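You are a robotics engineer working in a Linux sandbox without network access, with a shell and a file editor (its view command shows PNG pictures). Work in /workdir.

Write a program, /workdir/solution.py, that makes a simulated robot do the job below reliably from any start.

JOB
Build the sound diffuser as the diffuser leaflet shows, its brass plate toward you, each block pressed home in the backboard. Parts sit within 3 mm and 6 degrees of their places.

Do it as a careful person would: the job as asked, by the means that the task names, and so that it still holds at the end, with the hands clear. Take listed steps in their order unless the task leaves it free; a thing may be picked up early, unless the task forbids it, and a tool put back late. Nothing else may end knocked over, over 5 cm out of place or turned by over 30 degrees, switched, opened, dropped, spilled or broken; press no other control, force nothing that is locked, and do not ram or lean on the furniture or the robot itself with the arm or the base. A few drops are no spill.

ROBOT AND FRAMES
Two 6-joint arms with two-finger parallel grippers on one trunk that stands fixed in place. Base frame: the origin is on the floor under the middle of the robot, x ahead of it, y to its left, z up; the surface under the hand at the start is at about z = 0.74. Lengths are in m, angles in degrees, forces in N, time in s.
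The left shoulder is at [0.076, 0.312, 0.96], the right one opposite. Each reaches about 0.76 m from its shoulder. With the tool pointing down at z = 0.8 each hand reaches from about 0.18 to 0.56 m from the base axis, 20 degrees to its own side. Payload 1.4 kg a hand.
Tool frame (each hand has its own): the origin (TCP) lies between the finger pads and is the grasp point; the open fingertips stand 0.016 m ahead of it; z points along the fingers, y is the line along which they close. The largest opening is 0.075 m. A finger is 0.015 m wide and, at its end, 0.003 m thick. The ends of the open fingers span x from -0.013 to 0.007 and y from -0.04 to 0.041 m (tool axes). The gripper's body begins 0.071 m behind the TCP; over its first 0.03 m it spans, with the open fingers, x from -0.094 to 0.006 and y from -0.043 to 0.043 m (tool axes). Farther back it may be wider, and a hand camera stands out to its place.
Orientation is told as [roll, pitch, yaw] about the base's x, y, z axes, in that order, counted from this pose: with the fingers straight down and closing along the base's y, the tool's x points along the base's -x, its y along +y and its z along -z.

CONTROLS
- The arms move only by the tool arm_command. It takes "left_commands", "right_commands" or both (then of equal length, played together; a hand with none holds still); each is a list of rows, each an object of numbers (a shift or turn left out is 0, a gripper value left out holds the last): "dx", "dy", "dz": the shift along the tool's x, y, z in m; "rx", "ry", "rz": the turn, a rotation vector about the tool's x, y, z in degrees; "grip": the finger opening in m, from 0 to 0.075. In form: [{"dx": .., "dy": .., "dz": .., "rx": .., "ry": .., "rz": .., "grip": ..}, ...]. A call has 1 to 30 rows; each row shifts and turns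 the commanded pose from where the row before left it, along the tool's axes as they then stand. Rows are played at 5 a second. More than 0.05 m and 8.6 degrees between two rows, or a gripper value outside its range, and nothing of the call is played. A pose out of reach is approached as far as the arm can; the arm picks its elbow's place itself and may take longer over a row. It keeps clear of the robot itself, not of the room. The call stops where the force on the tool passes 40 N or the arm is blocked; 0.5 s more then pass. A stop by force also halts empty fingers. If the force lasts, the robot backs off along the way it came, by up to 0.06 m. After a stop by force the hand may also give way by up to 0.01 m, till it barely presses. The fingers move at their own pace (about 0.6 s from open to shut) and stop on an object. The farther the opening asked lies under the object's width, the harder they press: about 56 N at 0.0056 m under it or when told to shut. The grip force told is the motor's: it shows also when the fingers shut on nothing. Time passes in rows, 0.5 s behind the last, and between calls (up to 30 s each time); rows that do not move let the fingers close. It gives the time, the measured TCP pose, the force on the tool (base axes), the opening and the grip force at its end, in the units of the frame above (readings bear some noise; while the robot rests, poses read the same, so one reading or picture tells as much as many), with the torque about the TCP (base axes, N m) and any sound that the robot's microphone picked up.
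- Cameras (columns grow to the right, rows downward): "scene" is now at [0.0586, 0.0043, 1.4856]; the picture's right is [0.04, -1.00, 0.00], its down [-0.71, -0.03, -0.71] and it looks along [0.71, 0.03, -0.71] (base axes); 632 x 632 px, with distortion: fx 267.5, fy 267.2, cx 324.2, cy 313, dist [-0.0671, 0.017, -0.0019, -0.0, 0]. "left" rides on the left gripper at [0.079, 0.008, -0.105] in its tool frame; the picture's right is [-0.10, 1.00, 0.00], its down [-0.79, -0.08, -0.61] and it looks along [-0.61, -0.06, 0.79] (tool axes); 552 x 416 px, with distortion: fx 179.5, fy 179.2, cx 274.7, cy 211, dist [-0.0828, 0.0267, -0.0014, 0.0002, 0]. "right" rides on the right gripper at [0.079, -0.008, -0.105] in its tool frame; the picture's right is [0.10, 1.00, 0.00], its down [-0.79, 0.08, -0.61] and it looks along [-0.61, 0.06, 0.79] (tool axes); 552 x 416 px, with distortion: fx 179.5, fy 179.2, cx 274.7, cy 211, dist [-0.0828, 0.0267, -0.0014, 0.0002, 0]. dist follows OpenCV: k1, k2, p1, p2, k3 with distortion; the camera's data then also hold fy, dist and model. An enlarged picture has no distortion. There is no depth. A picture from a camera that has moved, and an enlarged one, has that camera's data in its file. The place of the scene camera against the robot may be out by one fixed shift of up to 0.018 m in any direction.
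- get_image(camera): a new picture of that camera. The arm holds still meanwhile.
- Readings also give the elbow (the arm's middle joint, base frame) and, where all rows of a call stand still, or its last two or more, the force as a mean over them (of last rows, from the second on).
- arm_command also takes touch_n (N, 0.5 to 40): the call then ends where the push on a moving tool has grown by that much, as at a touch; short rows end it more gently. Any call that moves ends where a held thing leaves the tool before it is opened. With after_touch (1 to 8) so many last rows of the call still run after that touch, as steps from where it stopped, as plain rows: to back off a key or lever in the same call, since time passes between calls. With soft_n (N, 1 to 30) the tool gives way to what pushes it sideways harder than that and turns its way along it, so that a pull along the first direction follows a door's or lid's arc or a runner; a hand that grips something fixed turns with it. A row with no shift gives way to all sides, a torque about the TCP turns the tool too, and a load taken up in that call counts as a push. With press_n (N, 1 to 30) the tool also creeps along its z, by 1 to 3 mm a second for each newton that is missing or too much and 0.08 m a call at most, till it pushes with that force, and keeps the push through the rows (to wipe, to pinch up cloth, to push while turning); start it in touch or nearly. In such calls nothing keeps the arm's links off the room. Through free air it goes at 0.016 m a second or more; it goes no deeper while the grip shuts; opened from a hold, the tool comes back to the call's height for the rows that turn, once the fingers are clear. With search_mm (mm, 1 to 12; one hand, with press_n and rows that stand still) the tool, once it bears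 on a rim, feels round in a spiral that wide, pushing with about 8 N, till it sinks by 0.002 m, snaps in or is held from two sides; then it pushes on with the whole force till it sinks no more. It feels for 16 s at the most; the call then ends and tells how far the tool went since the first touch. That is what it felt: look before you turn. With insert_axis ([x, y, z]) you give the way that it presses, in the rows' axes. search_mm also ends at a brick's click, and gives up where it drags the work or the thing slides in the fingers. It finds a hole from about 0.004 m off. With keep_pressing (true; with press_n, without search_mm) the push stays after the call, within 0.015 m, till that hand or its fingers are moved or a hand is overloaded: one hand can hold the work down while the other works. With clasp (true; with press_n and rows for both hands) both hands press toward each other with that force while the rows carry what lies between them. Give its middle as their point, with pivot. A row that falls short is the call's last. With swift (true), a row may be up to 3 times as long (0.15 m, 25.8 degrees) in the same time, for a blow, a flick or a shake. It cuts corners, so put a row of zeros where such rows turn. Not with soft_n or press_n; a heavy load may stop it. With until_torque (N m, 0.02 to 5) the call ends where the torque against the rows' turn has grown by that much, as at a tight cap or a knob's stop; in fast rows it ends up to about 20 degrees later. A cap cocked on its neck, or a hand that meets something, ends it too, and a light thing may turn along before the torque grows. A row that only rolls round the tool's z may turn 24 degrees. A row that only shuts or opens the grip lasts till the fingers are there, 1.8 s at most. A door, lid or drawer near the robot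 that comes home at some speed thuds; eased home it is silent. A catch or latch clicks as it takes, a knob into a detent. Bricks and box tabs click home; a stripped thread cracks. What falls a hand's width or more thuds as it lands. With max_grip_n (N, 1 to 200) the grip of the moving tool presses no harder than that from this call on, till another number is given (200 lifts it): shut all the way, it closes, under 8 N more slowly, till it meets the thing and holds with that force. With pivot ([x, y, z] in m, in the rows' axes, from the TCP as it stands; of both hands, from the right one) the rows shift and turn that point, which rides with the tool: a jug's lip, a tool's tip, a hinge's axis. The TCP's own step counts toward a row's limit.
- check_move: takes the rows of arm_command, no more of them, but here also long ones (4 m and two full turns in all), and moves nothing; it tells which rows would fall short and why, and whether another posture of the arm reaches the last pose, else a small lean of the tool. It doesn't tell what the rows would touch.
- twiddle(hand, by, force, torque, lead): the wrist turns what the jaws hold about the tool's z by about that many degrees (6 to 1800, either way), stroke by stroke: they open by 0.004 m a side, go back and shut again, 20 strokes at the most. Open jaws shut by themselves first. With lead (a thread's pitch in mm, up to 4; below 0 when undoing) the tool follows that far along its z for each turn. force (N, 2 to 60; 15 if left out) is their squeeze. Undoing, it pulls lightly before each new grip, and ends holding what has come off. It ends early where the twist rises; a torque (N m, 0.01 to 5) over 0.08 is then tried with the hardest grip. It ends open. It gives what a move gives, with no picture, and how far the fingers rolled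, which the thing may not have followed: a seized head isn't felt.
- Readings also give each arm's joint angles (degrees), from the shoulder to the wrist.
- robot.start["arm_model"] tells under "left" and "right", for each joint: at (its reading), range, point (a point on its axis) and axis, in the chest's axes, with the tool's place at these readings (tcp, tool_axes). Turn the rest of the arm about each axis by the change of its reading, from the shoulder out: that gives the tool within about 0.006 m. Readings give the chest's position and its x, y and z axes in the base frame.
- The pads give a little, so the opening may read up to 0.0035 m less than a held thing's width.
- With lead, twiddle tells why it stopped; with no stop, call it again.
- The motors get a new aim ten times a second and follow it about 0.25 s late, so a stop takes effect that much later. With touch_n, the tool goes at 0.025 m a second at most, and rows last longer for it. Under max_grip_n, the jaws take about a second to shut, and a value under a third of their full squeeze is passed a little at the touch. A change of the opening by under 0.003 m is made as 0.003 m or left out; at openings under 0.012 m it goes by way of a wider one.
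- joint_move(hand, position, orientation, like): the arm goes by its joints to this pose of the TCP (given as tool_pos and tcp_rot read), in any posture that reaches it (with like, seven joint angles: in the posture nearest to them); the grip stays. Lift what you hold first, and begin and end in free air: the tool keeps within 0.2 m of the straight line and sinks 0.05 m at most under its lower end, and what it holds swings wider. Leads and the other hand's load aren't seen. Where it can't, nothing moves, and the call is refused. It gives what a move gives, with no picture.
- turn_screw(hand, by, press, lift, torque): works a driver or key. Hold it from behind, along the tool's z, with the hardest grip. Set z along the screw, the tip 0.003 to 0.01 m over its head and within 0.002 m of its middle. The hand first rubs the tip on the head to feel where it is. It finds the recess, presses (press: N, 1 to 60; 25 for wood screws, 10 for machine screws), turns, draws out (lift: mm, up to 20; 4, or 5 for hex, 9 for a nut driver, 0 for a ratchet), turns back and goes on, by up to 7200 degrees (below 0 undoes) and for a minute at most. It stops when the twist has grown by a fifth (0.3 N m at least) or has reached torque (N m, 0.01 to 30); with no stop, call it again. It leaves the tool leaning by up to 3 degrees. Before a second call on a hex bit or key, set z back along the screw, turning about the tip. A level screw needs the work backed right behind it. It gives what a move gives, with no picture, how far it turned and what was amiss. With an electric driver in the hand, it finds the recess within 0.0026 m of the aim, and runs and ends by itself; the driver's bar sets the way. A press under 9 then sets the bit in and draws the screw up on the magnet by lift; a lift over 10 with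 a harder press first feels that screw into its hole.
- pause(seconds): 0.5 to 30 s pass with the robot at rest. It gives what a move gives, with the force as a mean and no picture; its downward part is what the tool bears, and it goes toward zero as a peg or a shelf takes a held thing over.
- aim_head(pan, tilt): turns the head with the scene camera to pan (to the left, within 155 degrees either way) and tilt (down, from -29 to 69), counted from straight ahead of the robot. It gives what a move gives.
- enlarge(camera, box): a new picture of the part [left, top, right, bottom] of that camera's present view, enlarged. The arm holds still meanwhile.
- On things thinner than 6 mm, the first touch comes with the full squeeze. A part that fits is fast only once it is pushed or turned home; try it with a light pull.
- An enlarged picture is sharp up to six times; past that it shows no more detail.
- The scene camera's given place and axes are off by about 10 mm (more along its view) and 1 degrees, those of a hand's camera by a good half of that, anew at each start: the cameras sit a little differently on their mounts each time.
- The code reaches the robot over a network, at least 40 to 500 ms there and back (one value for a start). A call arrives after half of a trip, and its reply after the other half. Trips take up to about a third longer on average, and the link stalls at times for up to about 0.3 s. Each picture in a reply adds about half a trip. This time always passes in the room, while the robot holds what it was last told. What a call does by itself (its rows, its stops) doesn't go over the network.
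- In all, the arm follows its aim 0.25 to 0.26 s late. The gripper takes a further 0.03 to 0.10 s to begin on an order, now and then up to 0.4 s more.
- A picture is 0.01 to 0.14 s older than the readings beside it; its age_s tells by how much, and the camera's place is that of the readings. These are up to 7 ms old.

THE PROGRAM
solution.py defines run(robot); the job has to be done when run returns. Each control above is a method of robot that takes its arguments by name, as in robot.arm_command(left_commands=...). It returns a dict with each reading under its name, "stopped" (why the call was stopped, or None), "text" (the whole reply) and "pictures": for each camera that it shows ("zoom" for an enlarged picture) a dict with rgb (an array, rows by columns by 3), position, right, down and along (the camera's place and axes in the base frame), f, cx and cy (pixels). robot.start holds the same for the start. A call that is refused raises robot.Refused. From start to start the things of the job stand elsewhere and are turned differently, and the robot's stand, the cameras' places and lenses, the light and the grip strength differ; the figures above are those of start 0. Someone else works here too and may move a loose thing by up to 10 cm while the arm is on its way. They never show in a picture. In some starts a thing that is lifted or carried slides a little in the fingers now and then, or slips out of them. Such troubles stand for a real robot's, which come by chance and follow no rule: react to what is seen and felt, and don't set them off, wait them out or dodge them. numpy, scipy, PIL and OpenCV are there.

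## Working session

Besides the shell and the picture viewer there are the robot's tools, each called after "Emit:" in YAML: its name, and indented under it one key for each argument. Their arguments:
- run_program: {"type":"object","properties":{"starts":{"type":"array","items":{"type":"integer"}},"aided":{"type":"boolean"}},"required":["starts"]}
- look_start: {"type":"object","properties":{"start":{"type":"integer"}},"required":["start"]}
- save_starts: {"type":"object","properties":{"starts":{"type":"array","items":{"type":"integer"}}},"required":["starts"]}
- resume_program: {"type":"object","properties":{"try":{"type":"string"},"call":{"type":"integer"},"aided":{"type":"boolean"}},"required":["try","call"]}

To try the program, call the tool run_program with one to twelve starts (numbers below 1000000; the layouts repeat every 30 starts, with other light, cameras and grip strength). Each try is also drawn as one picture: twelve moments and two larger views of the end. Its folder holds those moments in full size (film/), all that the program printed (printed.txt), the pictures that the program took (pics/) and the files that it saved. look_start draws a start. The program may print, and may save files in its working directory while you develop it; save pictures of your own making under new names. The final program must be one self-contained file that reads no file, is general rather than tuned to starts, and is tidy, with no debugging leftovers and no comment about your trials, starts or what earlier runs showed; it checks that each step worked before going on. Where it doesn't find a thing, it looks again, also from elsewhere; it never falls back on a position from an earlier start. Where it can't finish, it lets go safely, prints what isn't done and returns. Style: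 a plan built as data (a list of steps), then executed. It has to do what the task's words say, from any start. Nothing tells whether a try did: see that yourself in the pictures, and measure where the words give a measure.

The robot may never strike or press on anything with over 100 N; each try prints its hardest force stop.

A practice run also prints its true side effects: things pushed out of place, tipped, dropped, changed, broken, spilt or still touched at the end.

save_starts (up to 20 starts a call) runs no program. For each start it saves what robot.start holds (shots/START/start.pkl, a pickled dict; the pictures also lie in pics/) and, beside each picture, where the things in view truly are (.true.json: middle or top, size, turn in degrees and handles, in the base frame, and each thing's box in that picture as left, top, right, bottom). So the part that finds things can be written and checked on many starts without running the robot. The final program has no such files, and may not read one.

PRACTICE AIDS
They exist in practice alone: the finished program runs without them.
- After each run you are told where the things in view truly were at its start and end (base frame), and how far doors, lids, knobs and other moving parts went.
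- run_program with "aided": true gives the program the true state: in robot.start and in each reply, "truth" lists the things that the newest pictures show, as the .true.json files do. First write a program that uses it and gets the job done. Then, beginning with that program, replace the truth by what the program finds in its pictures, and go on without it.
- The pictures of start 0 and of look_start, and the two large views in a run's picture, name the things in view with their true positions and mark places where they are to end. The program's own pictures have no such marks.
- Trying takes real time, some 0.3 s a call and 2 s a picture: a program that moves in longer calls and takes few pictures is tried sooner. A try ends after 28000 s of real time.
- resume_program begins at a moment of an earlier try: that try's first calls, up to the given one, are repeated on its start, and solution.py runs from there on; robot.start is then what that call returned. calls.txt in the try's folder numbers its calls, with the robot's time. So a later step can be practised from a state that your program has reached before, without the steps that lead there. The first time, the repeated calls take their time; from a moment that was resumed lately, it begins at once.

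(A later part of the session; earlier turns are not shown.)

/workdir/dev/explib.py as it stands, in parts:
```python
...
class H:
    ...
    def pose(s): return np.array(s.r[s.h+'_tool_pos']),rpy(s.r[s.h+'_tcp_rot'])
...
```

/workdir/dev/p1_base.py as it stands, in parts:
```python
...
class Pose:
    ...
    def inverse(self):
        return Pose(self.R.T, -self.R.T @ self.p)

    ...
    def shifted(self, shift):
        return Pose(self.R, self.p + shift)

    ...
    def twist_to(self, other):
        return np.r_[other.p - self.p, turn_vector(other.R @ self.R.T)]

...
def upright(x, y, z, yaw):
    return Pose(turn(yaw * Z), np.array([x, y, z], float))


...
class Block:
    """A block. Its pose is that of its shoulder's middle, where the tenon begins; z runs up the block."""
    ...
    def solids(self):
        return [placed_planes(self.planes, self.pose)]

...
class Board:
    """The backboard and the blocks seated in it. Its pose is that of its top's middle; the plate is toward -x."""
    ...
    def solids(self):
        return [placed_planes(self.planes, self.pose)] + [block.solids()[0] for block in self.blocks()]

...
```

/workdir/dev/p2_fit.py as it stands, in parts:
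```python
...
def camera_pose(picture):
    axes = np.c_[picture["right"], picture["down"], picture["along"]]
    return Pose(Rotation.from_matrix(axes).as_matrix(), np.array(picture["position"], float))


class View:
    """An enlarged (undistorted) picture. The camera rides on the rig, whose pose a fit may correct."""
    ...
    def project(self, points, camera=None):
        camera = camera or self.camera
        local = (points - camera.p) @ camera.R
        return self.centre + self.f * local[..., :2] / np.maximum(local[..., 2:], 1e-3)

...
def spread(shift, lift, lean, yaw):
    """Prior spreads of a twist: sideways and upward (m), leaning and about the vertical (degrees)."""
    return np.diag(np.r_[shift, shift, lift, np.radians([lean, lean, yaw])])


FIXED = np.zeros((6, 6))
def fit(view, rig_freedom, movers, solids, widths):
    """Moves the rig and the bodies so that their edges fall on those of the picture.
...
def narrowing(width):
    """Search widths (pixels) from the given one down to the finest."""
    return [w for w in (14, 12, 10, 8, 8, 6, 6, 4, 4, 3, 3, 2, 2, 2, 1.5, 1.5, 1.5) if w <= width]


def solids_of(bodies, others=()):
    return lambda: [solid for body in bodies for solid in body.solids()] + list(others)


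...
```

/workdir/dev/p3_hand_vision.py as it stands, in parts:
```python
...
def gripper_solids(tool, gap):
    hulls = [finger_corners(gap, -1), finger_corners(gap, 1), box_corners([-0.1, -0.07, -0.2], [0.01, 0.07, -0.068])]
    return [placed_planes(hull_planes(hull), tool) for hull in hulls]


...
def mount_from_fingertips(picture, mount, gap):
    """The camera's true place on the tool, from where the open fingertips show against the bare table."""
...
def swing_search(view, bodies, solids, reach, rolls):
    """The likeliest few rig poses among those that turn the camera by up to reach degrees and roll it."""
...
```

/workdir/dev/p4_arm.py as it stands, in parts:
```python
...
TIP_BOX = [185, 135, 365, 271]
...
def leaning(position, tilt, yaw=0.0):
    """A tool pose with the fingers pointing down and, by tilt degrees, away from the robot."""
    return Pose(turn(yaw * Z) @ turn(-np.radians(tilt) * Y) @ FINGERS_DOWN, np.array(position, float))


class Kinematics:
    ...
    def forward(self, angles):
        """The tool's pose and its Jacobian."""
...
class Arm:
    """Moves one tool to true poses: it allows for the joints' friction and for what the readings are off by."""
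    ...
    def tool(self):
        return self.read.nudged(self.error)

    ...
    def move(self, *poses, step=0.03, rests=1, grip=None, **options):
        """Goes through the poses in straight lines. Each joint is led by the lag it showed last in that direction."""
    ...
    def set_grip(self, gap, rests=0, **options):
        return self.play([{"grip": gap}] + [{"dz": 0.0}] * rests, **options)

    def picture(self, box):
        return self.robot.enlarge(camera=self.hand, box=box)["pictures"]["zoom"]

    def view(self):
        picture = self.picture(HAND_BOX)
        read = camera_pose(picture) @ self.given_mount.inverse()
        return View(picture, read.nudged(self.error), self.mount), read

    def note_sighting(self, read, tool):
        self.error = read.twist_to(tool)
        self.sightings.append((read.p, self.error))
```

View /workdir/pics/m.png

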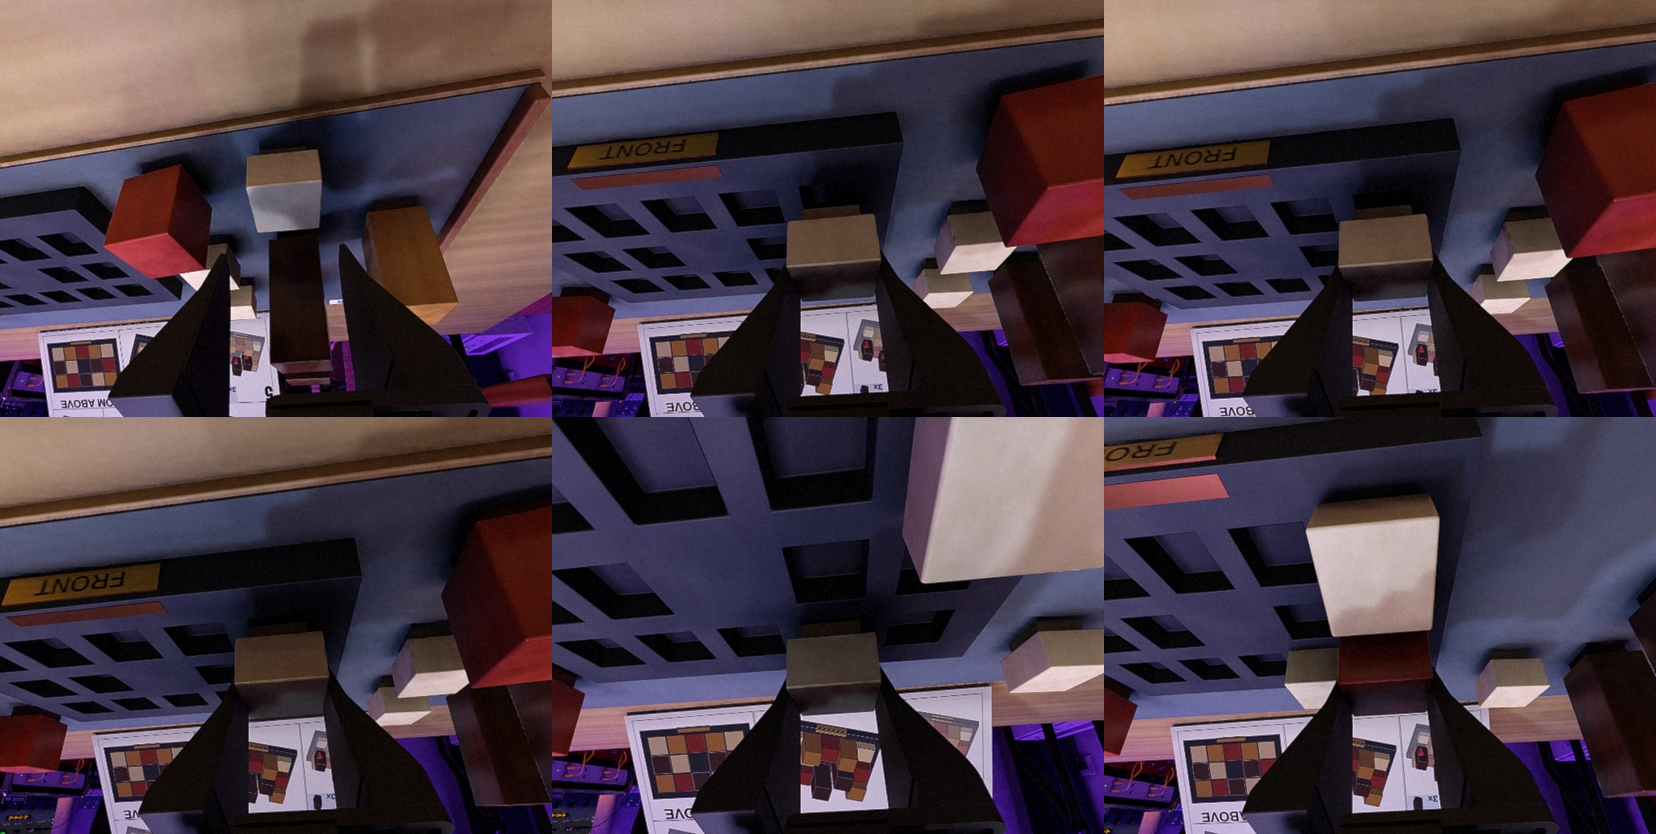

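View /workdir/pics/m2.png

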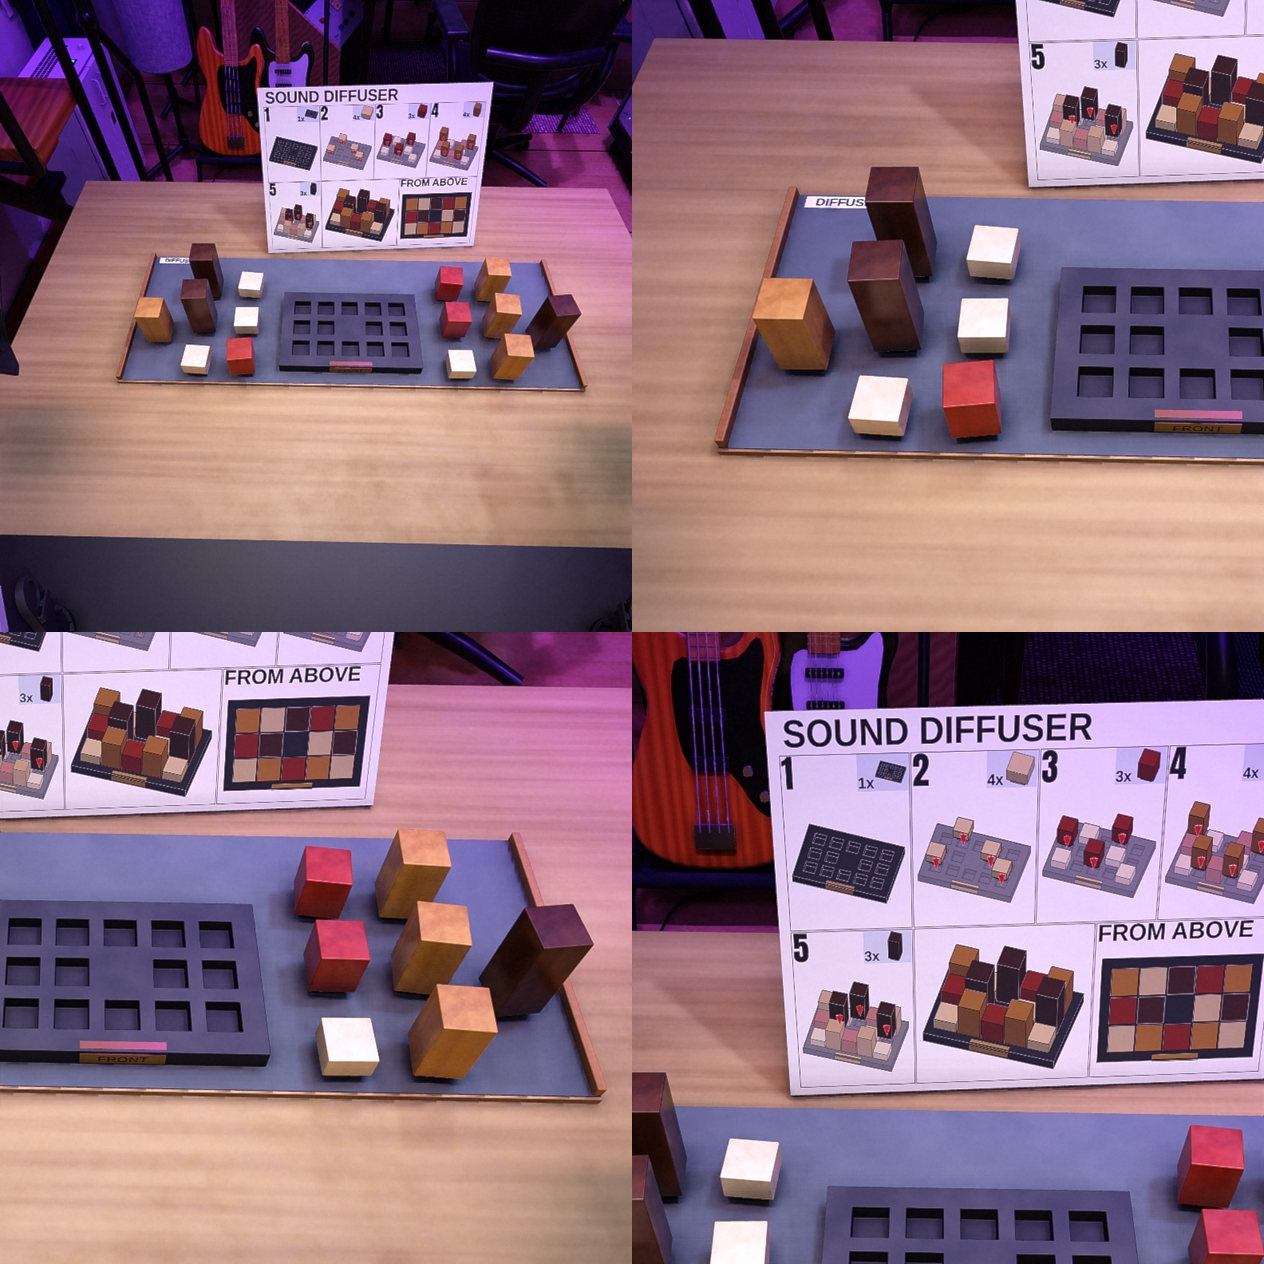

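```bash
cd /workdir/dev; cat > e5.py <<'EOF'


import pickle,time
np.set_printoptions(precision=1,suppress=True,linewidth=170)
U=np.array([1e3,1e3,1e3,57.3,57.3,57.3])
def mm(a,b): return a.twist_to(b)*U
LOG=[]
_play=Arm.play
def play(self,rows,**o):
    r=_play(self,rows,**o)
    q=self.angles;a=self.kinematics.inverse(self.aim,q)[0];J=self.kinematics.forward(q)[1]
    F=np.r_[self.reply.get(self.hand+'_mean force',self.reply[self.hand+'_force']),self.reply[self.hand+'_ft_torque']]
    LOG.append(dict(q=q,a=a,J=J,F=F,t=self.reply['time_s'],stopped=r,n=len(rows)))
    return r
Arm.play=play
def look(A,bodies,held=None,wide=False):
    v,read=A.view();t=time.time()
    hb=lambda: [] if held is None else Block(held[0],v.rig@held[1]).solids()
    sol=lambda: solids_of(bodies)()+gripper_solids(v.rig,A.gap)+hb()
    v.rig=swing_search(v,bodies,sol(),7 if wide else 2.5,(-5,-2.5,0,2.5,5) if wide else (0,))[0]
    r=fit(v,spread(.012,.012,3,3),[(b,FIXED if isinstance(b,Board) else spread(.002,0,0,1)) for b in bodies],sol,narrowing(10))
    A.note_sighting(read,v.rig)
    out=None
    if held is not None:
        b=Block(held[0],v.rig@held[1])
        rb=fit(v,FIXED,[(b,spread(.004,.004,3,2))],lambda: solids_of(bodies+[b])()+gripper_solids(v.rig,A.gap),narrowing(10))
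        out=v.rig.inverse()@b.pose
    return out
def run(robot):
  try: run2(robot)
  finally: pickle.dump(LOG,open('log.pkl','wb'))
def run2(robot):
    lay=[('short',.45,.22,-3),('tall',.61,-.29,-3),('medium',.53,-.215,-1),('tall',.51,.295,0),('short',.45,-.215,1),('medium',.45,.145,7),('extra tall',.53,.22,4),('short',.53,.145,2),('extra tall',.51,-.365,7),('tall',.45,-.29,-4),('short',.61,.145,-5),('extra tall',.61,.22,2),('medium',.61,-.215,-6),('tall',.53,-.29,-7)]
    bl=[Block(k,upright(x,y,.762,np.radians(a))) for k,x,y,a in lay]
    B=Board(upright(.52,-.035,.772,0),[(r,c) for r in range(3) for c in range(5) if (r,c)!=(1,2)])
    A=Arm(robot,'left')
    A.move(leaning([.27,.25,.98],0),leaning([.27,.22,.90],0),step=.04)
    A.mount=mount_from_fingertips(A.picture(TIP_BOX),A.mount,A.gap)
    look(A,[B]+bl,wide=True)
    b,cell,tilt=bl[5],(1,0),28
    G=leaning([-0.005,0,b.height-0.003],tilt)
    g=b.pose@G
    A.move(Pose(A.tool.R,np.r_[A.tool.p[:2],.93]),Pose(g.R,np.r_[g.p[:2],.93]),g.shifted([0,0,.06]),grip=0.058,step=.04)
    look(A,[B]+bl);g=b.pose@G
    A.move(g.shifted([0,0,.025]));A.move(g);A.set_grip(0.0)
    held=A.tool.inverse()@b.pose;bl=[x for x in bl if x is not b]
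    A.move(A.tool.shifted([0,0,.12]))
    held=look(A,[B]+bl,(b.kind,held))
    back=A.tool
    A.move(leaning([.42,.15,1.05],60));A.move(leaning([.42,.15,1.12],105),rests=3)
    p=robot.get_image(camera='scene')['pictures']['scene'];v=View(p,camera_pose(p),Pose(np.eye(3),np.zeros(3)))
    u,w=v.project((A.tool@held).p);robot.enlarge(camera='scene',box=[int(u-45),int(w-45),int(u+45),int(w+45)])
    A.move(leaning([.42,.15,1.05],60));A.move(back)
    seat=B.seat(cell);tgt=lambda h,o=(0,0): seat.shifted([*o,h])@held.inverse()
    A.move(tgt(.09),tgt(.05))
    rng=np.random.default_rng(int(A.reply['time_s']*100))
    for k in range(22):
        o=rng.uniform(-.0022,.0022,2)
        held=look(A,[B]+bl,(b.kind,held))
        A.move(tgt(.032,o),step=.015)
        A.move(tgt(.016,o),step=.01)
        held=look(A,[B]+bl,(b.kind,held));e0=mm(seat,A.tool@held)
        A.move(tgt(.004,o),step=.004);e1=mm(seat,A.tool@held);F=LOG[-1]['F'][:3]
        held=look(A,[B]+bl,(b.kind,held));blk=A.tool@held;e2=mm(seat,blk)
        print(k,o*1e3,e0[:3],e1[:3],'seen',e2,'F',F,'snap' in A.reply['text'])
        A.move(A.tool.shifted([0,0,.02]),tgt(.045),step=.01)
EOF
cat p1_base.py p2_fit.py p3_hand_vision.py p4_arm.py e5.py > ../solution.py
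```

```text
(no output)
```

Emit:
run_program:
  starts: [0,3,5]
  aided: true

```text
start 0: the program ran to its end; ended at 199 s after 171 calls; force stops 0; side effects: diffuser block5 is still touched; picture: runs/010_start0/film.png
truly, at the start (base frame, m): short block middle [0.45, 0.22, 0.768], turned -93.0 degrees; tall block middle [0.61, -0.29, 0.793], turned -93.0 degrees; medium block middle [0.53, -0.215, 0.781], turned -91.0 degrees; tall block middle [0.51, 0.295, 0.793], turned -90.0 degrees; short block middle [0.45, -0.215, 0.768], turned -89.0 degrees; medium block middle [0.45, 0.145, 0.781], turned -83.0 degrees; extra tall block middle [0.53, 0.22, 0.806], turned -86.0 degrees; short block middle [0.53, 0.145, 0.768], turned -88.0 degrees; extra tall block middle [0.51, -0.365, 0.806], turned -83.0 degrees; tall block middle [0.45, -0.29, 0.793], turned -94.0 degrees; short block middle [0.61, 0.145, 0.768], turned -95.0 degrees; extra tall block middle [0.61, 0.22, 0.806], turned -88.0 degrees; medium block middle [0.61, -0.215, 0.781], turned -96.0 degrees; tall block middle [0.53, -0.29, 0.793], turned -97.0 degrees; reel deck zero button middle [0.258, 0.625, 0.894], slid to -0.0 (shut 0.0, open 0.002); reel deck stop button middle [0.216, 0.625, 0.894], slid to -0.0 (shut 0.0, open 0.002)
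truly, at the end (base frame, m): short block middle [0.45, 0.22, 0.768], turned -93.0 degrees; tall block middle [0.61, -0.29, 0.793], turned -93.0 degrees; medium block middle [0.53, -0.215, 0.781], turned -91.0 degrees; tall block middle [0.51, 0.295, 0.793], turned -90.0 degrees; short block middle [0.45, -0.215, 0.768], turned -89.0 degrees; medium block middle [0.52, 0.048, 0.834], turned -90.0 degrees; extra tall block middle [0.53, 0.22, 0.806], turned -86.0 degrees; short block middle [0.53, 0.145, 0.768], turned -88.0 degrees; extra tall block middle [0.51, -0.365, 0.806], turned -83.0 degrees; tall block middle [0.45, -0.29, 0.793], turned -94.0 degrees; short block middle [0.61, 0.145, 0.768], turned -95.0 degrees; extra tall block middle [0.61, 0.22, 0.806], turned -88.0 degrees; medium block middle [0.61, -0.215, 0.781], turned -96.0 degrees; tall block middle [0.53, -0.29, 0.793], turned -97.0 degrees; diffuser backboard middle [0.52, -0.035, 0.761], turned -90.0 degrees; diffuser tray middle [0.56, -0.035, 0.751], turned -90.0 degrees
truly, parts that move: reel deck zero button slides from 0 (shut) to 2 (open) mm: -0 at the start, -0 to -0 on the way, -0 at the end; reel deck stop button slides from 0 (shut) to 2 (open) mm: -0 at the start, -0 to -0 on the way, -0 at the end
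0 [-1.9  1.2] [ 0.2  0.3 20.1] [-0.5 -0.2  5.8] seen [-0.6  0.3  6.3 -0.2 -0.4  0.4] F [-0.2  0.3  0.7] False
1 [1.3 0.2] [ 0.6 -1.1 17.7] [ 1.1 -4.6 11.4] seen [ 2.2 -1.9 11.7 -0.4 -0.2 -0.4] F [-1.6 -0.5  9.2] False
2 [ 0.1 -0.9] [ 1.   0.4 17.4] [0.2 0.5 9.3] seen [ 0.   0.9 10.2  0.3  0.   0.2] F [-1.5 -0.1  4.9] False
3 [-0.9 -0.9] [-0.7 -0.3 17.1] [-0.5 -0.6  4.3] seen [-0.4  0.2  4.4  0.5  0.2  0.3] F [ 0.8 -0.2 -0.7] False
4 [ 2.  -1.4] [ 0.9 -1.4 16.2] [ 1.3 -3.2 11.1] seen [ 1.5 -1.7 11.5  0.1  0.2 -0.4] F [-0.9  1.   3.6] False
5 [-2.   0.5] [-0.4  0.1 17. ] [-0.9 -1.2  5.1] seen [-0.3  0.3  5.6 -0.1 -0.4  0.3] F [-0.5  0.5  0.2] False
6 [-0.4 -0.8] [-0.8  0.4 17.9] [ 0.1 -1.2 10.3] seen [ 0.3 -0.2 10.6  0.1 -0.1  0.2] F [-0.7  0.7  3.8] False
7 [-1.5  0.1] [-1.6  0.8 16.7] [-0.8 -0.   5.1] seen [-0.7  0.3  5.   0.2 -0.1  0.2] F [-0.1 -0.7 -0.7] False
8 [ 0. -1.] [ 1.2  0.1 17.9] [-0.1  0.1  4.3] seen [-0.3  0.2  4.6  0.2 -0.3  0.3] F [-0.2  0.3  0.2] False
9 [-0.5  1.3] [-2.2  0.  16.2] [0.3 0.4 9.4] seen [-0.3  0.1 10.1  0.1 -0.3 -0.1] F [-1.3 -0.2  3.7] False
10 [-2.1 -2.1] [-0.2  0.  17.7] [-0.6 -0.6  3.8] seen [-0.4  0.5  3.8  0.1 -0.1  0.5] F [ 0.1  0.3 -0.2] False
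11 [1.8 0.1] [ 1.5 -2.1 19. ] [ 1.6 -1.  10.5] seen [ 1.5 -0.9 10.9  0.2 -0.4 -0.2] F [-0.8  0.   5.2] False
12 [-1.1 -0.5] [-0.2 -0.7 17.1] [-0.1 -0.8  9.6] seen [-0.3 -0.1 10.2  0.  -0.4  0.3] F [0.2 0.5 4. ] False
13 [-1.7  2.1] [-3.4  0.7 13.3] [-0.8  0.6  4.5] seen [-0.8  0.4  4.6  0.1 -0.4 -0.1] F [-0.5 -0.2  0.9] False
14 [0.  1.9] [-1.7  0.4 18.1] [-0.5 -0.   4.6] seen [-0.6  0.6  4.7  0.1 -0.2  0. ] F [ 0.  -0.1  0.8] False
15 [-0.4  1.1] [-0.1  0.  17.2] [-0.6 -0.3  5. ] seen [-1.   0.4  5.2  0.1 -0.2  0. ] F [ 1.  -0.3  0.4] False
16 [-1.1 -2.2] [ 0.6  0.  17.9] [-0.6 -0.2  4. ] seen [-0.6  0.4  4.1  0.3 -0.1  0.3] F [-0.5  0.2  0.1] False
17 [1.2 2.1] [ 1.2 -3.  19.2] [0.7 0.  9.2] seen [ 0.2  0.3 10.1 -0.1 -0.5 -0.2] F [-1.6 -1.2  6.5] False
18 [2.2 1.2] [ 1.8  0.6 18. ] [ 2.1 -0.2 10.9] seen [ 2.   0.3 11.5  0.2 -0.2  0.1] F [-2.2 -0.7  4.4] False
19 [ 2.2 -0.8] [ 2.3 -1.2 16.4] [ 0.7 -2.7 10.7] seen [ 1.4 -1.  11.7 -0.   0.1 -0.1] F [-1.5 -0.3  4.4] False
20 [-1.9  1.7] [-2.9  1.9 13.5] [-0.2  1.5  4.6] seen [-0.5  0.4  4.3  0.  -0.1  0.1] F [-0.2 -0.2  1. ] False
21 [-1.8  0.4] [-2.2  1.4 18.2] [-1.  -0.4  4.4] seen [-0.8  0.7  4.4 -0.1 -0.3  0. ] F [-0.6  0.7  0.7] False

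start 3: the program ran to its end; ended at 218 s after 171 calls; force stops 0; side effects: diffuser block5 is still touched; picture: runs/010_start3/film.png
truly, at the start (base frame, m): short block middle [0.45, 0.22, 0.768], turned -93.0 degrees; tall block middle [0.61, -0.29, 0.793], turned -93.0 degrees; medium block middle [0.53, -0.215, 0.781], turned -91.0 degrees; tall block middle [0.51, 0.295, 0.793], turned -90.0 degrees; short block middle [0.45, -0.215, 0.768], turned -89.0 degrees; medium block middle [0.45, 0.145, 0.781], turned -83.0 degrees; extra tall block middle [0.53, 0.22, 0.806], turned -86.0 degrees; short block middle [0.53, 0.145, 0.768], turned -88.0 degrees; extra tall block middle [0.51, -0.365, 0.806], turned -83.0 degrees; tall block middle [0.45, -0.29, 0.793], turned -94.0 degrees; short block middle [0.61, 0.145, 0.768], turned -95.0 degrees; extra tall block middle [0.61, 0.22, 0.806], turned -88.0 degrees; medium block middle [0.61, -0.215, 0.781], turned -96.0 degrees; tall block middle [0.53, -0.29, 0.793], turned -97.0 degrees; diffuser backboard middle [0.52, -0.035, 0.761], turned -90.0 degrees; diffuser tray middle [0.56, -0.035, 0.751], turned -90.0 degrees
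truly, at the end (base frame, m): short block middle [0.45, 0.22, 0.768], turned -93.0 degrees; tall block middle [0.61, -0.29, 0.793], turned -93.0 degrees; medium block middle [0.53, -0.215, 0.781], turned -91.0 degrees; tall block middle [0.51, 0.295, 0.793], turned -90.0 degrees; short block middle [0.45, -0.215, 0.768], turned -89.0 degrees; medium block middle [0.522, 0.047, 0.835], turned -90.0 degrees; extra tall block middle [0.53, 0.22, 0.806], turned -86.0 degrees; short block middle [0.53, 0.145, 0.768], turned -88.0 degrees; extra tall block middle [0.51, -0.365, 0.806], turned -83.0 degrees; tall block middle [0.45, -0.29, 0.793], turned -94.0 degrees; short block middle [0.61, 0.145, 0.768], turned -95.0 degrees; extra tall block middle [0.61, 0.22, 0.806], turned -88.0 degrees; medium block middle [0.61, -0.215, 0.781], turned -96.0 degrees; tall block middle [0.53, -0.29, 0.793], turned -97.0 degrees; diffuser backboard middle [0.521, -0.035, 0.761], turned -90.0 degrees; diffuser tray middle [0.56, -0.035, 0.751], turned -90.0 degrees
0 [ 0.9 -1.1] [ 0.9  0.3 18.1] [ 1.1 -1.   9.8] seen [ 1.  -0.5 10.2  0.3 -0.1  0.3] F [-0.8  0.6  2.8] False
1 [-1.6  1.6] [-2.5 -0.1 13. ] [-0.6 -0.   3.5] seen [-0.5  0.4  3.5 -0.1 -0.1 -0.5] F [-0.1 -0.5  0.8] False
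2 [ 1.6 -2. ] [ 2.  -1.8 16.8] [ 2.6 -2.8 11.6] seen [ 2.5 -2.2 12.1 -0.3  0.   0.1] F [0.  0.1 5.4] False
3 [1.  1.1] [ 0.6 -0.8 16.7] [ 2.3  1.  10.2] seen [ 1.4 -0.9 10.6  0.  -0.2 -0.2] F [-2.6  0.9  5.2] False
4 [2.  0.9] [ 1.8 -0.7 16.4] [ 1.1 -0.6 10. ] seen [ 1.3  0.1 10.7  0.1  0.2  0.2] F [-0.7 -0.7  4.7] False
5 [1.9 1.8] [ 1.9 -0.4 16. ] [ 3.3 -0.8 11.7] seen [ 3.1 -1.  12.  -0.3 -0.3 -0.2] F [-1.7 -0.9  6.3] False
6 [-0.2  2.2] [-0.4  0.9 17. ] [-0.   0.6  9.2] seen [-0.   0.4  9.6 -0.2 -0.1 -0.1] F [-0.3 -0.1  3.9] False
7 [ 1.3 -0.4] [ 0.9 -0.9 16.5] [ 1.3 -1.3 10.6] seen [ 1.3 -0.9 10.6 -0.3 -0.1  0.1] F [-1.  -0.2  5.2] False
8 [ 0.1 -0.3] [ 1.2 -1.8 16.9] [ 1.2 -1.5 10.4] seen [ 1.3 -1.1 10.6 -0.2 -0.2  0.2] F [-1.1 -0.2  5.3] False
9 [ 1.7 -1.9] [ 3.  -2.2 19.2] [ 1.6 -1.7 10.8] seen [ 1.9 -1.3 11.2 -0.2 -0.2  0.3] F [-1.8 -0.1  3.7] False
10 [1.9 0.4] [ 0.9 -1.1 15.7] [ 3.1 -2.6 11.5] seen [ 3.  -2.3 12.3 -0.1 -0.3 -0.1] F [-1.6 -0.8  8.4] False
11 [0.9 0.7] [ 1. -1. 17.] [ 1.7 -1.  10.4] seen [ 1.9 -0.6 11.  -0.  -0.3 -0. ] F [-1.3 -0.5  6.3] False
12 [ 1.2 -0.1] [ 2.1 -1.3 19.2] [ 2.5 -1.  11.4] seen [ 2.4 -1.1 11.9 -0.1 -0.3  0.2] F [-0.8 -1.1  5.6] False
13 [0.5 1.2] [ 1.3 -0.6 17.1] [ 0.5 -0.7 10.2] seen [ 0.8  0.1 10.3  0.1 -0.2  0.2] F [-0.9  0.1  5. ] False
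14 [-1.6  2. ] [-1.1  1.6 15.5] [0.4 0.2 9.2] seen [ 0.3  0.7  9.5 -0.1 -0.3  0.2] F [-0.8 -0.5  5. ] False
15 [ 0.1 -1.4] [ 2.   0.  16.2] [-0.7 -0.5  4.3] seen [-0.2  0.1  4.2  0.4  0.1  0.4] F [0.6 1.2 0.2] False
16 [1.5 0.4] [ 1.1 -0.9 17.3] [ 0.8 -1.4 10. ] seen [ 1.2 -0.8 10.7  0.3 -0.4  0.3] F [-1.1 -0.1  5.8] False
17 [0.7 0.5] [ 0.4 -1.1 16.7] [ 1.1 -1.4  9.8] seen [ 1.1 -1.1 10.7  0.2 -0.2 -0. ] F [-1.9 -0.7  6.7] False
18 [-1.7  0.3] [-1.3  0.2 16.6] [-0.5  0.4  4.1] seen [-0.2  0.8  3.8  0.1 -0.3 -0.2] F [0.3 0.2 0.4] False
19 [ 0.6 -0.5] [ 0.1 -0.3 17.4] [-0.2 -1.2  9.4] seen [ 0.7 -0.1 10.1  0.3 -0.1  0.5] F [-1.7  1.1  2.8] False
20 [-0.5 -2. ] [ 1.1 -1.  13.2] [ 1.  -2.1 10.4] seen [ 1.7 -1.1 10.9  0.2 -0.5  0.5] F [0.  0.5 4.5] False
21 [ 1.9 -2.1] [ 3.4 -2.9 17.8] [ 3.2 -4.1 12. ] seen [ 3.5 -3.  12.6 -0.1 -0.4  0. ] F [-1.1  0.5  6.4] False

start 5: the program ran to its end; ended at 243 s after 171 calls; force stops 0; side effects: diffuser block5 is still touched; picture: runs/010_start5/film.png
truly, at the start (base frame, m): short block middle [0.45, 0.22, 0.768], turned -93.0 degrees; tall block middle [0.61, -0.29, 0.793], turned -93.0 degrees; medium block middle [0.53, -0.215, 0.781], turned -91.0 degrees; tall block middle [0.51, 0.295, 0.793], turned -90.0 degrees; short block middle [0.45, -0.215, 0.768], turned -89.0 degrees; medium block middle [0.45, 0.145, 0.781], turned -83.0 degrees; extra tall block middle [0.53, 0.22, 0.806], turned -86.0 degrees; short block middle [0.53, 0.145, 0.768], turned -88.0 degrees; extra tall block middle [0.51, -0.365, 0.806], turned -83.0 degrees; tall block middle [0.45, -0.29, 0.793], turned -94.0 degrees; short block middle [0.61, 0.145, 0.768], turned -95.0 degrees; extra tall block middle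 [0.61, 0.22, 0.806], turned -88.0 degrees; medium block middle [0.61, -0.215, 0.781], turned -96.0 degrees; tall block middle [0.53, -0.29, 0.793], turned -97.0 degrees; diffuser backboard middle [0.52, -0.035, 0.761], turned -90.0 degrees; diffuser tray middle [0.56, -0.035, 0.751], turned -90.0 degrees
truly, at the end (base frame, m): short block middle [0.45, 0.22, 0.768], turned -93.0 degrees; tall block middle [0.61, -0.29, 0.793], turned -93.0 degrees; medium block middle [0.53, -0.215, 0.781], turned -91.0 degrees; tall block middle [0.51, 0.295, 0.793], turned -90.0 degrees; short block middle [0.45, -0.215, 0.768], turned -89.0 degrees; medium block middle [0.517, 0.048, 0.833], turned -90.0 degrees; extra tall block middle [0.53, 0.22, 0.806], turned -86.0 degrees; short block middle [0.53, 0.145, 0.768], turned -88.0 degrees; extra tall block middle [0.51, -0.365, 0.806], turned -83.0 degrees; tall block middle [0.45, -0.29, 0.793], turned -94.0 degrees; short block middle [0.61, 0.145, 0.768], turned -95.0 degrees; extra tall block middle [0.61, 0.22, 0.806], turned -88.0 degrees; medium block middle [0.61, -0.215, 0.781], turned -96.0 degrees; tall block middle [0.53, -0.29, 0.793], turned -97.0 degrees; diffuser backboard middle [0.52, -0.035, 0.761], turned -90.0 degrees; diffuser tray middle [0.56, -0.035, 0.751], turned -90.0 degrees
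0 [ 1.5 -1.9] [ 1.9 -2.3 17.1] [ 2.9 -2.2 10.6] seen [ 2.7 -2.2 11.4  0.3 -0.2  0.2] F [-1.   0.5  4.8] False
1 [ 1.8 -0.2] [ 1.8  2.  11.6] [1.1 0.6 9.5] seen [ 1.3  1.7 10.2  0.4  0.1 -0. ] F [-1.2  0.3  9.3] False
2 [-2.1  1.9] [-3.2  0.2 15.8] [-0.1  1.   4.7] seen [-0.6  0.3  4.9 -0.  -0.5  0. ] F [-0.1 -0.5  1. ] False
3 [1.7 1.8] [ 2.6 -0.9 20. ] [ 1.3 -0.   9.4] seen [ 1.3  0.4 10.1  0.3 -0.2  0.1] F [-1.2 -0.3  5.1] False
4 [-1.8 -1.1] [-1.1  2.1 15.3] [-0.7 -0.6  5.9] seen [-0.7  0.3  6.3  0.3 -0.1  0.2] F [-0.1  0.3  1.6] False
5 [-0.1  1.4] [ 0.7 -1.2 19.6] [0.4 0.  8.6] seen [0.1 0.4 9.1 0.4 0.  0.2] F [-0.5  0.6  2.7] False
6 [2.1 0.9] [ 2.6  1.1 16.2] [ 3.8 -0.  11. ] seen [ 3.7  0.3 11.6  0.2 -0.2  0.1] F [-1.7  0.4  5.2] False
7 [-0.3 -1.6] [-0.5  0.2 17. ] [-0.1 -1.   8.9] seen [-0.  -0.3  9.8  0.6 -0.1  0.4] F [-0.8  0.8  3.5] False
8 [-1.6  1.6] [ 0.1 -0.8 19.6] [0.9 0.  9. ] seen [ 0.8  0.6  9.1  0.1 -0.5  0.1] F [-1.4 -0.8  4.6] False
9 [-1.4 -1.7] [ 0.   0.3 16.4] [-1.4 -2.   5.3] seen [-0.5  0.1  5.4 -0.   0.   0.4] F [0.1 0.3 0.2] False
10 [1.4 1.8] [ 1.7  0.4 18.4] [1.6 0.8 9.4] seen [ 1.3  0.5  9.9  0.3 -0.2 -0.2] F [-1.6  0.   3.8] False
11 [-1.3 -0.4] [ 0.9  0.6 18.8] [-1.1 -1.1  4.4] seen [-1.   0.4  4.7 -0.1 -0.1  0.3] F [-0.4 -0.2  0.3] False
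12 [-1.9  0.1] [-1.8  1.6 18.5] [-0.7 -0.4  5.6] seen [-0.8  0.5  5.7 -0.  -0.2  0.3] F [ 0.4 -0.5 -0.1] False
13 [-1.3  1.9] [-0.4  0.7 23.1] [ 2.  -0.1  9.5] seen [ 2.1  0.1 10.5  0.1 -0.9  0.2] F [-0.9 -0.8  2.1] False
14 [-0.2 -0.5] [ 1.1 -0.7 18. ] [ 0.1 -0.2  5.6] seen [-0.2  0.1  6.   0.2  0.   0. ] F [-0.4 -0.5 -0.4] False
15 [-0.7  0.5] [-0.6 -0.2 17.6] [-0.6 -0.7  5. ] seen [-1.1  0.1  5.6  0.2 -0.1  0.2] F [ 0.5 -0.4  0.9] False
16 [1.1 2. ] [-0.7 -0.3 18.5] [-0.6 -0.4  4.8] seen [-0.6  0.3  5.2 -0.1 -0.4 -0.2] F [ 0.9 -0.3  0.3] False
17 [-0.2  1.8] [-0.   2.6 17.1] [1.1 0.3 9. ] seen [ 0.8  0.6  9.6  0.3 -0.2  0.1] F [-1.8  0.   7.2] False
18 [ 1.2 -0.9] [ 2.1  0.2 17.6] [ 0.7 -0.4  8.8] seen [ 0.6  0.3  9.6  0.2 -0.1  0.3] F [-0.6  0.7  3.2] False
19 [-0.2  0.1] [ 1.8 -0.1 16.1] [ 0.7 -0.2  8.9] seen [ 0.6  0.5 10.6  0.2 -0.1  0.2] F [-0.6 -0.8  7.4] False
20 [-1.   0.3] [ 0.1 -0.4 19.5] [-0.3 -0.8  4.3] seen [-0.8  0.4  4.6  0.1 -0.1  0.4] F [-0.3 -0.5  0.6] False
21 [ 0.6 -0.5] [ 0.8 -0.3 16.9] [ 1.2 -1.8  9.8] seen [ 1.7 -0.5 10.4  0.2 -0.1  0.2] F [-1.3  0.4  2.5] False
```

```bash
cd /workdir; cat > dev/t6.py <<'EOF'
import pickle,numpy as np
np.set_printoptions(precision=2,suppress=True,linewidth=170)
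for s in (0,3,5):
    L=pickle.load(open(f'runs/010_start{s}/log.pkl','rb'))[5:]
    d=np.array([l['a']-l['q'] for l in L]);tau=np.array([l['J'].T@l['F'] for l in L])
    for j in range(6):
        A=np.c_[d[:,j],np.ones(len(d))];c,res,_,_=np.linalg.lstsq(A,-tau[:,j],rcond=None)
        print(s,j,'k',c.round(2),'rms',np.sqrt(res/len(d)).round(3),'tau sd',tau[:,j].std().round(2),'d sd deg',np.degrees(d[:,j].std()).round(2))
EOF
python dev/t6.py; ls runs/010_start0/pics | head -24 | grep png
```

```text
0 0 k [18.55 -0.02] rms [0.28] tau sd 0.29 d sd deg 0.2
0 1 k [25.26 -0.1 ] rms [0.71] tau sd 0.95 d sd deg 1.42
0 2 k [27.29 -0.01] rms [0.42] tau sd 0.61 d sd deg 0.92
0 3 k [-4.72 -0.09] rms [0.21] tau sd 0.23 d sd deg 1.07
0 4 k [1.37 0.01] rms [0.08] tau sd 0.08 d sd deg 0.52
0 5 k [2.12 0.  ] rms [0.04] tau sd 0.04 d sd deg 0.48
3 0 k [15.36 -0.05] rms [0.29] tau sd 0.3 d sd deg 0.23
3 1 k [30.97  0.01] rms [0.88] tau sd 1.18 d sd deg 1.44
3 2 k [30.54  0.18] rms [0.46] tau sd 0.72 d sd deg 1.05
3 3 k [-5.09 -0.1 ] rms [0.22] tau sd 0.24 d sd deg 1.13
3 4 k [0.29 0.  ] rms [0.08] tau sd 0.08 d sd deg 0.49
3 5 k [1.67 0.01] rms [0.04] tau sd 0.04 d sd deg 0.49
5 0 k [14.84 -0.04] rms [0.28] tau sd 0.28 d sd deg 0.23
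5 1 k [26.43 -0.  ] rms [0.79] tau sd 1.01 d sd deg 1.36
5 2 k [25.7  -0.11] rms [0.42] tau sd 0.62 d sd deg 1.03
5 3 k [-5.97 -0.12] rms [0.16] tau sd 0.19 d sd deg 1.05
5 4 k [1.79 0.  ] rms [0.09] tau sd 0.09 d sd deg 0.75
5 5 k [2.38 0.  ] rms [0.03] tau sd 0.03 d sd deg 0.38
000_left.png
000_right.png
000_scene.png
002_zoom.png
003_zoom.png
006_zoom.png
012_zoom.png
015_scene.png
016_zoom.png
021_zoom.png
024_zoom.png
026_zoom.png
```

View /workdir/runs/010_start0/pics/016_zoom.png

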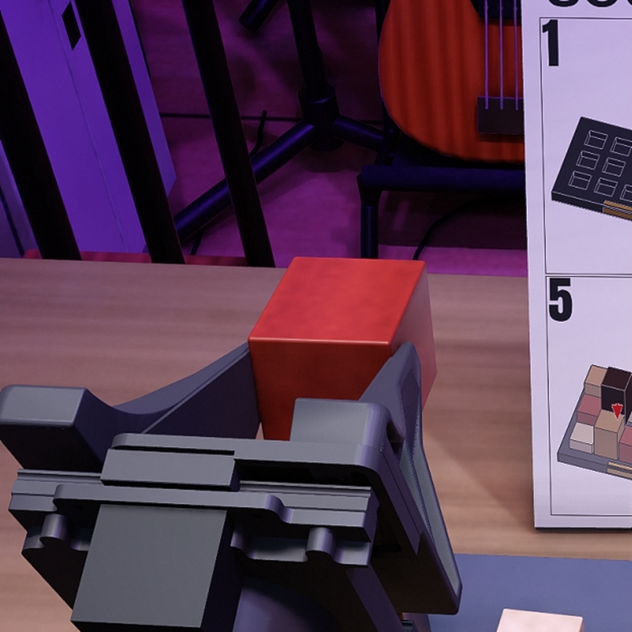

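```bash
cd /workdir; cat > dev/t6.py <<'EOF'
import pickle,numpy as np
np.set_printoptions(precision=2,suppress=True,linewidth=190)
L=pickle.load(open(f'runs/010_start0/log.pkl','rb'))
for i in range(12,52):
    l=L[i];print(i,'dq',np.degrees(l['q']-L[i-1]['q']),'a-q',np.degrees(l['a']-l['q']),'F',l['F'][:3],'tau',-l['J'].T@l['F'])
print(np.degrees(L[20]['q']));print(L[20]['J'])
EOF
python dev/t6.py
```

```text
12 dq [-0.29  0.71  1.65 -2.45  0.05 -0.01] a-q [-0.25  1.31  0.54 -1.35 -0.11  0.47] F [0.1 0.6 0.2] tau [ 0.3   0.04 -0.04 -0.07 -0.1   0.04]
13 dq [ 0.03  1.21  1.24 -2.24 -0.01  0.5 ] a-q [-0.18  1.26  0.72 -1.3  -0.06  0.55] F [-0.2  0.3  0.7] tau [ 0.09  0.27  0.08 -0.05 -0.03  0.02]
14 dq [-0.15 -0.31 -5.82  8.64 -0.58 -0.47] a-q [-0.21 -1.79 -0.83  0.27 -0.24 -0.5 ] F [-0.4 -0.4 -1.2] tau [-0.23 -0.58 -0.38 -0.08  0.06 -0.05]
15 dq [ 0.01 -0.31  1.36 -2.38  0.1  -0.17] a-q [-0.36 -1.92  0.85 -1.81  0.15 -0.6 ] F [ 2.3 -1.8 -1.2] tau [-0.23 -0.32  0.45  0.54  0.11 -0.07]
16 dq [-0.04  0.3   2.2  -3.43 -0.    0.05] a-q [-0.31  1.36  0.62 -1.66  0.31 -0.41] F [-1.   0.4  0.4] tau [-0.07  0.02 -0.26 -0.27  0.04  0.01]
17 dq [ 0.4   0.76  0.25 -1.25  0.22 -0.07] a-q [ 0.05  1.8   1.49 -2.58  0.42 -0.18] F [-1.6 -0.5  9.2] tau [-0.63  4.35  2.43  0.33  0.04 -0.02]
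18 dq [-0.05 -2.27 -3.46  6.5   0.16  0.34] a-q [ 0.28 -1.96 -1.04  0.47  0.62  0.65] F [ 0.   0.6 -2.2] tau [ 0.2  -1.12 -0.79 -0.23 -0.    0.08]
19 dq [ 0.14  1.17  1.45 -2.84  0.48  0.14] a-q [ 0.23  1.07  0.63 -1.13  0.53  0.25] F [-0.6  1.5  0. ] tau [ 0.56 -0.19 -0.44 -0.35 -0.13  0.02]
20 dq [ 0.02  0.58  1.23 -1.83 -0.04 -0.08] a-q [ 0.26  1.18  0.82 -1.43  0.36  0.23] F [ 0.1 -0.3  0.6] tau [-0.14  0.29  0.23  0.06  0.03  0.03]
21 dq [ 0.06  0.6   0.82 -1.27  0.07  0.09] a-q [ 0.29  1.54  1.56 -2.74  0.15  0.05] F [-1.5 -0.1  4.9] tau [-0.51  2.28  1.14  0.07  0.13  0.03]
22 dq [-0.08 -2.34 -3.85  5.95 -0.04 -0.13] a-q [ 0.18 -2.01 -1.02  0.65 -0.63  0.15] F [ 1.2  0.2 -1.4] tau [ 0.42 -0.62 -0.2   0.1  -0.12  0.  ]
23 dq [ 0.16  0.21  2.86 -3.45 -0.05  0.03] a-q [ 0.21  1.58  0.04 -0.81 -0.32  0.06] F [ 1.  -0.3  1.1] tau [ 0.1   0.65  0.65  0.31 -0.05  0.01]
24 dq [-0.05  1.45  0.42 -1.3  -0.03  0.03] a-q [ 0.17  1.34  0.55 -1.38 -0.16  0.  ] F [ 0.8 -0.5  1.3] tau [-0.02  0.74  0.68  0.3  -0.02 -0.01]
25 dq [ 0.07  1.16  1.   -2.09  0.11 -0.1 ] a-q [ 0.18  1.08  1.26 -2.08 -0.21  0.1 ] F [ 0.8 -0.2 -0.7] tau [ 0.15 -0.31 -0.03  0.06 -0.03 -0.02]
26 dq [-0.33 -3.2  -3.96  6.93 -0.48 -0.42] a-q [-0.11 -1.97 -0.94  0.3  -0.45 -0.43] F [-0.7 -0.3 -1.2] tau [-0.29 -0.61 -0.48 -0.16  0.1  -0.04]
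27 dq [-0.03  1.12  1.17 -2.6   0.09  0.14] a-q [-0.16  1.33  0.23 -1.    0.73  0.76] F [ 0.5 -0.9  0.8] tau [-0.29  0.48  0.5   0.25  0.12 -0.04]
28 dq [ 0.03  1.26  1.4  -2.23  0.14 -0.03] a-q [-0.13  1.28  0.12 -1.13  0.74  0.48] F [-0.8  0.8 -0.5] tau [ 0.12 -0.44 -0.55 -0.35 -0.02  0.08]
29 dq [ 0.2   0.75 -0.13 -0.53  0.18  0.19] a-q [ 0.04  1.66  1.29 -2.71  0.93  1.09] F [-0.9  1.   3.6] tau [ 0.16  1.55  0.64 -0.12 -0.08  0.1 ]
30 dq [-0.16 -2.9  -2.5   5.21  0.14  0.66] a-q [-0.04 -2.04 -1.09  0.59  0.83  0.61] F [ 0.6  0.1 -0.8] tau [ 0.19 -0.36 -0.12  0.05 -0.01 -0.  ]
31 dq [ 0.05  0.17  1.76 -3.17  0.09 -0.32] a-q [-0.07  1.52  0.42 -1.08  0.41 -0.51] F [ 0.7 -0.9  0.7] tau [-0.22  0.44  0.52  0.28  0.07 -0.05]
32 dq [ 0.08  1.2   2.1  -2.24  0.   -0.04] a-q [-0.13  1.41  0.29 -0.99  0.24 -0.26] F [-0.5  0.2  0. ] tau [-0.07 -0.07 -0.17 -0.13  0.06  0.02]
33 dq [ 0.14  0.9   1.32 -2.35 -0.02 -0.  ] a-q [ 0.02  1.45  0.43 -0.89  0.17 -0.15] F [-0.5  0.5  0.2] tau [ 0.09  0.   -0.16 -0.15  0.    0.01]
34 dq [-0.23 -2.59 -5.16  7.56 -0.38 -0.24] a-q [ 0.1  -1.78 -1.26  0.99 -0.29 -0.5 ] F [-0.9 -0.6 -1.8] tau [-0.51 -0.94 -0.71 -0.24  0.2  -0.03]
35 dq [ 0.1   0.64  1.91 -2.13  0.35 -0.05] a-q [ 0.05  1.54 -0.06 -0.6   0.85 -0.25] F [-0.5  0.5  0. ] tau [ 0.11 -0.07 -0.2  -0.16  0.01 -0.01]
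36 dq [-0.02  1.23  1.43 -2.53  0.04  0.19] a-q [ 0.05  1.48  0.04 -0.78  0.47  0.72] F [-0.4 -0.3  0.3] tau [-0.28  0.08 -0.01 -0.07  0.08  0.04]
37 dq [ 0.09  0.82  0.41 -1.35  0.    0.04] a-q [ 0.02  1.96  0.7  -1.78  0.28  0.39] F [-0.7  0.7  3.8] tau [ 0.09  1.67  0.78 -0.04 -0.03  0.06]
38 dq [-0.05 -2.71 -3.11  5.66 -0.07 -0.25] a-q [ 0.01 -1.57 -2.02  1.53 -0.53 -0.46] F [ 0.2  1.  -2. ] tau [ 0.52 -1.02 -0.74 -0.23 -0.13  0.03]
39 dq [ 0.04  1.02  1.38 -2.09 -0.08 -0.13] a-q [ 0.04  1.42  0.2  -0.9  -0.24 -0.14] F [0.4 0.3 0.5] tau [ 0.22  0.27  0.21  0.08 -0.08  0.04]
40 dq [-0.01  0.99  1.33 -2.19  0.05  0.2 ] a-q [ 0.04  1.27  0.49 -1.27 -0.19  0.69] F [0.  0.3 0.9] tau [ 0.1   0.38  0.18 -0.02 -0.06  0.07]
41 dq [ 0.04  0.85  1.39 -2.59  0.02  0.02] a-q [-0.01  1.36  0.64 -1.35 -0.54  0.39] F [-0.1 -0.7 -0.7] tau [-0.33 -0.35 -0.17 -0.03  0.09 -0.03]
42 dq [-0.16 -2.67 -4.91  7.73 -0.4  -0.26] a-q [ 0.09 -1.63 -1.73  1.09 -0.27 -0.44] F [ 0.8  0.3 -1.2] tau [ 0.32 -0.51 -0.19  0.08 -0.06  0.02]
43 dq [ 0.13  0.91  1.27 -2.22  0.6   0.18] a-q [-0.03  1.3   0.49 -1.19  0.64  0.75] F [-0.1 -1.   0.2] tau [-0.46  0.12  0.17  0.09  0.15 -0.06]
44 dq [ 0.02  1.26  1.29 -2.45 -0.04  0.04] a-q [-0.    1.1   0.99 -1.62 -0.45  0.41] F [-0.8 -0.2 -0.5] tau [-0.32 -0.37 -0.39 -0.22  0.09  0.03]
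45 dq [ 0.01  0.49  2.5  -3.29 -0.11  0.18] a-q [ 0.04  1.5   0.26 -1.07 -0.4   0.77] F [-0.2  0.3  0.2] tau [ 0.11 -0.01 -0.11 -0.12 -0.07  0.03]
46 dq [-0.11 -2.47 -5.39  8.04 -0.34 -0.29] a-q [ 0.05 -1.84 -1.32  0.83 -0.47 -0.46] F [-0.5 -0.2 -1.4] tau [-0.18 -0.72 -0.54 -0.17  0.08 -0.05]
47 dq [ 0.01  0.22  2.03 -2.41  0.14  0.05] a-q [-0.07  1.39  0.64 -1.3   0.78 -0.32] F [-0.1 -0.6  0.1] tau [-0.3   0.07  0.1   0.06  0.09 -0.03]
48 dq [ 0.06  1.29  2.09 -3.04 -0.03 -0.03] a-q [-0.13  1.21  0.53 -1.3   0.49 -0.6 ] F [-0.6  0.7 -0.2] tau [ 0.13 -0.24 -0.37 -0.25 -0.02  0.05]
49 dq [-0.05  0.61  0.74 -1.78  0.29 -0.16] a-q [-0.06  1.69  0.95 -1.84  0.62 -0.2 ] F [-1.3 -0.2  3.7] tau [-0.45  1.7   0.82  0.03  0.12 -0.02]
50 dq [-0.03 -2.29 -4.33  6.8  -0.11 -0.14] a-q [-0.03 -1.59 -1.81  1.18 -0.58  0.07] F [ 0.2 -1.4 -1.7] tau [-0.63 -0.74 -0.26  0.1   0.23 -0.02]
51 dq [ 0.17  0.49  2.42 -2.76  0.1   0.61] a-q [ 0.11  1.61 -0.17 -0.75  0.65  0.79] F [-0.5  1.2  0.4] tau [ 0.38  0.07 -0.2  -0.23 -0.12  0.08]
[ 32.09  44.39  77.27  29.3  104.65  27.19]
[[-0.26 -0.1  -0.26 -0.19  0.08 -0.  ]
 [-0.46  0.06  0.16  0.12  0.15 -0.04]
 [-0.   -0.51 -0.32 -0.08  0.02  0.  ]
 [ 0.    0.53  0.53  0.53  0.74 -0.53]
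 [ 0.    0.85  0.85  0.85 -0.46  0.04]
 [-1.    0.   -0.    0.    0.49  0.85]]
```

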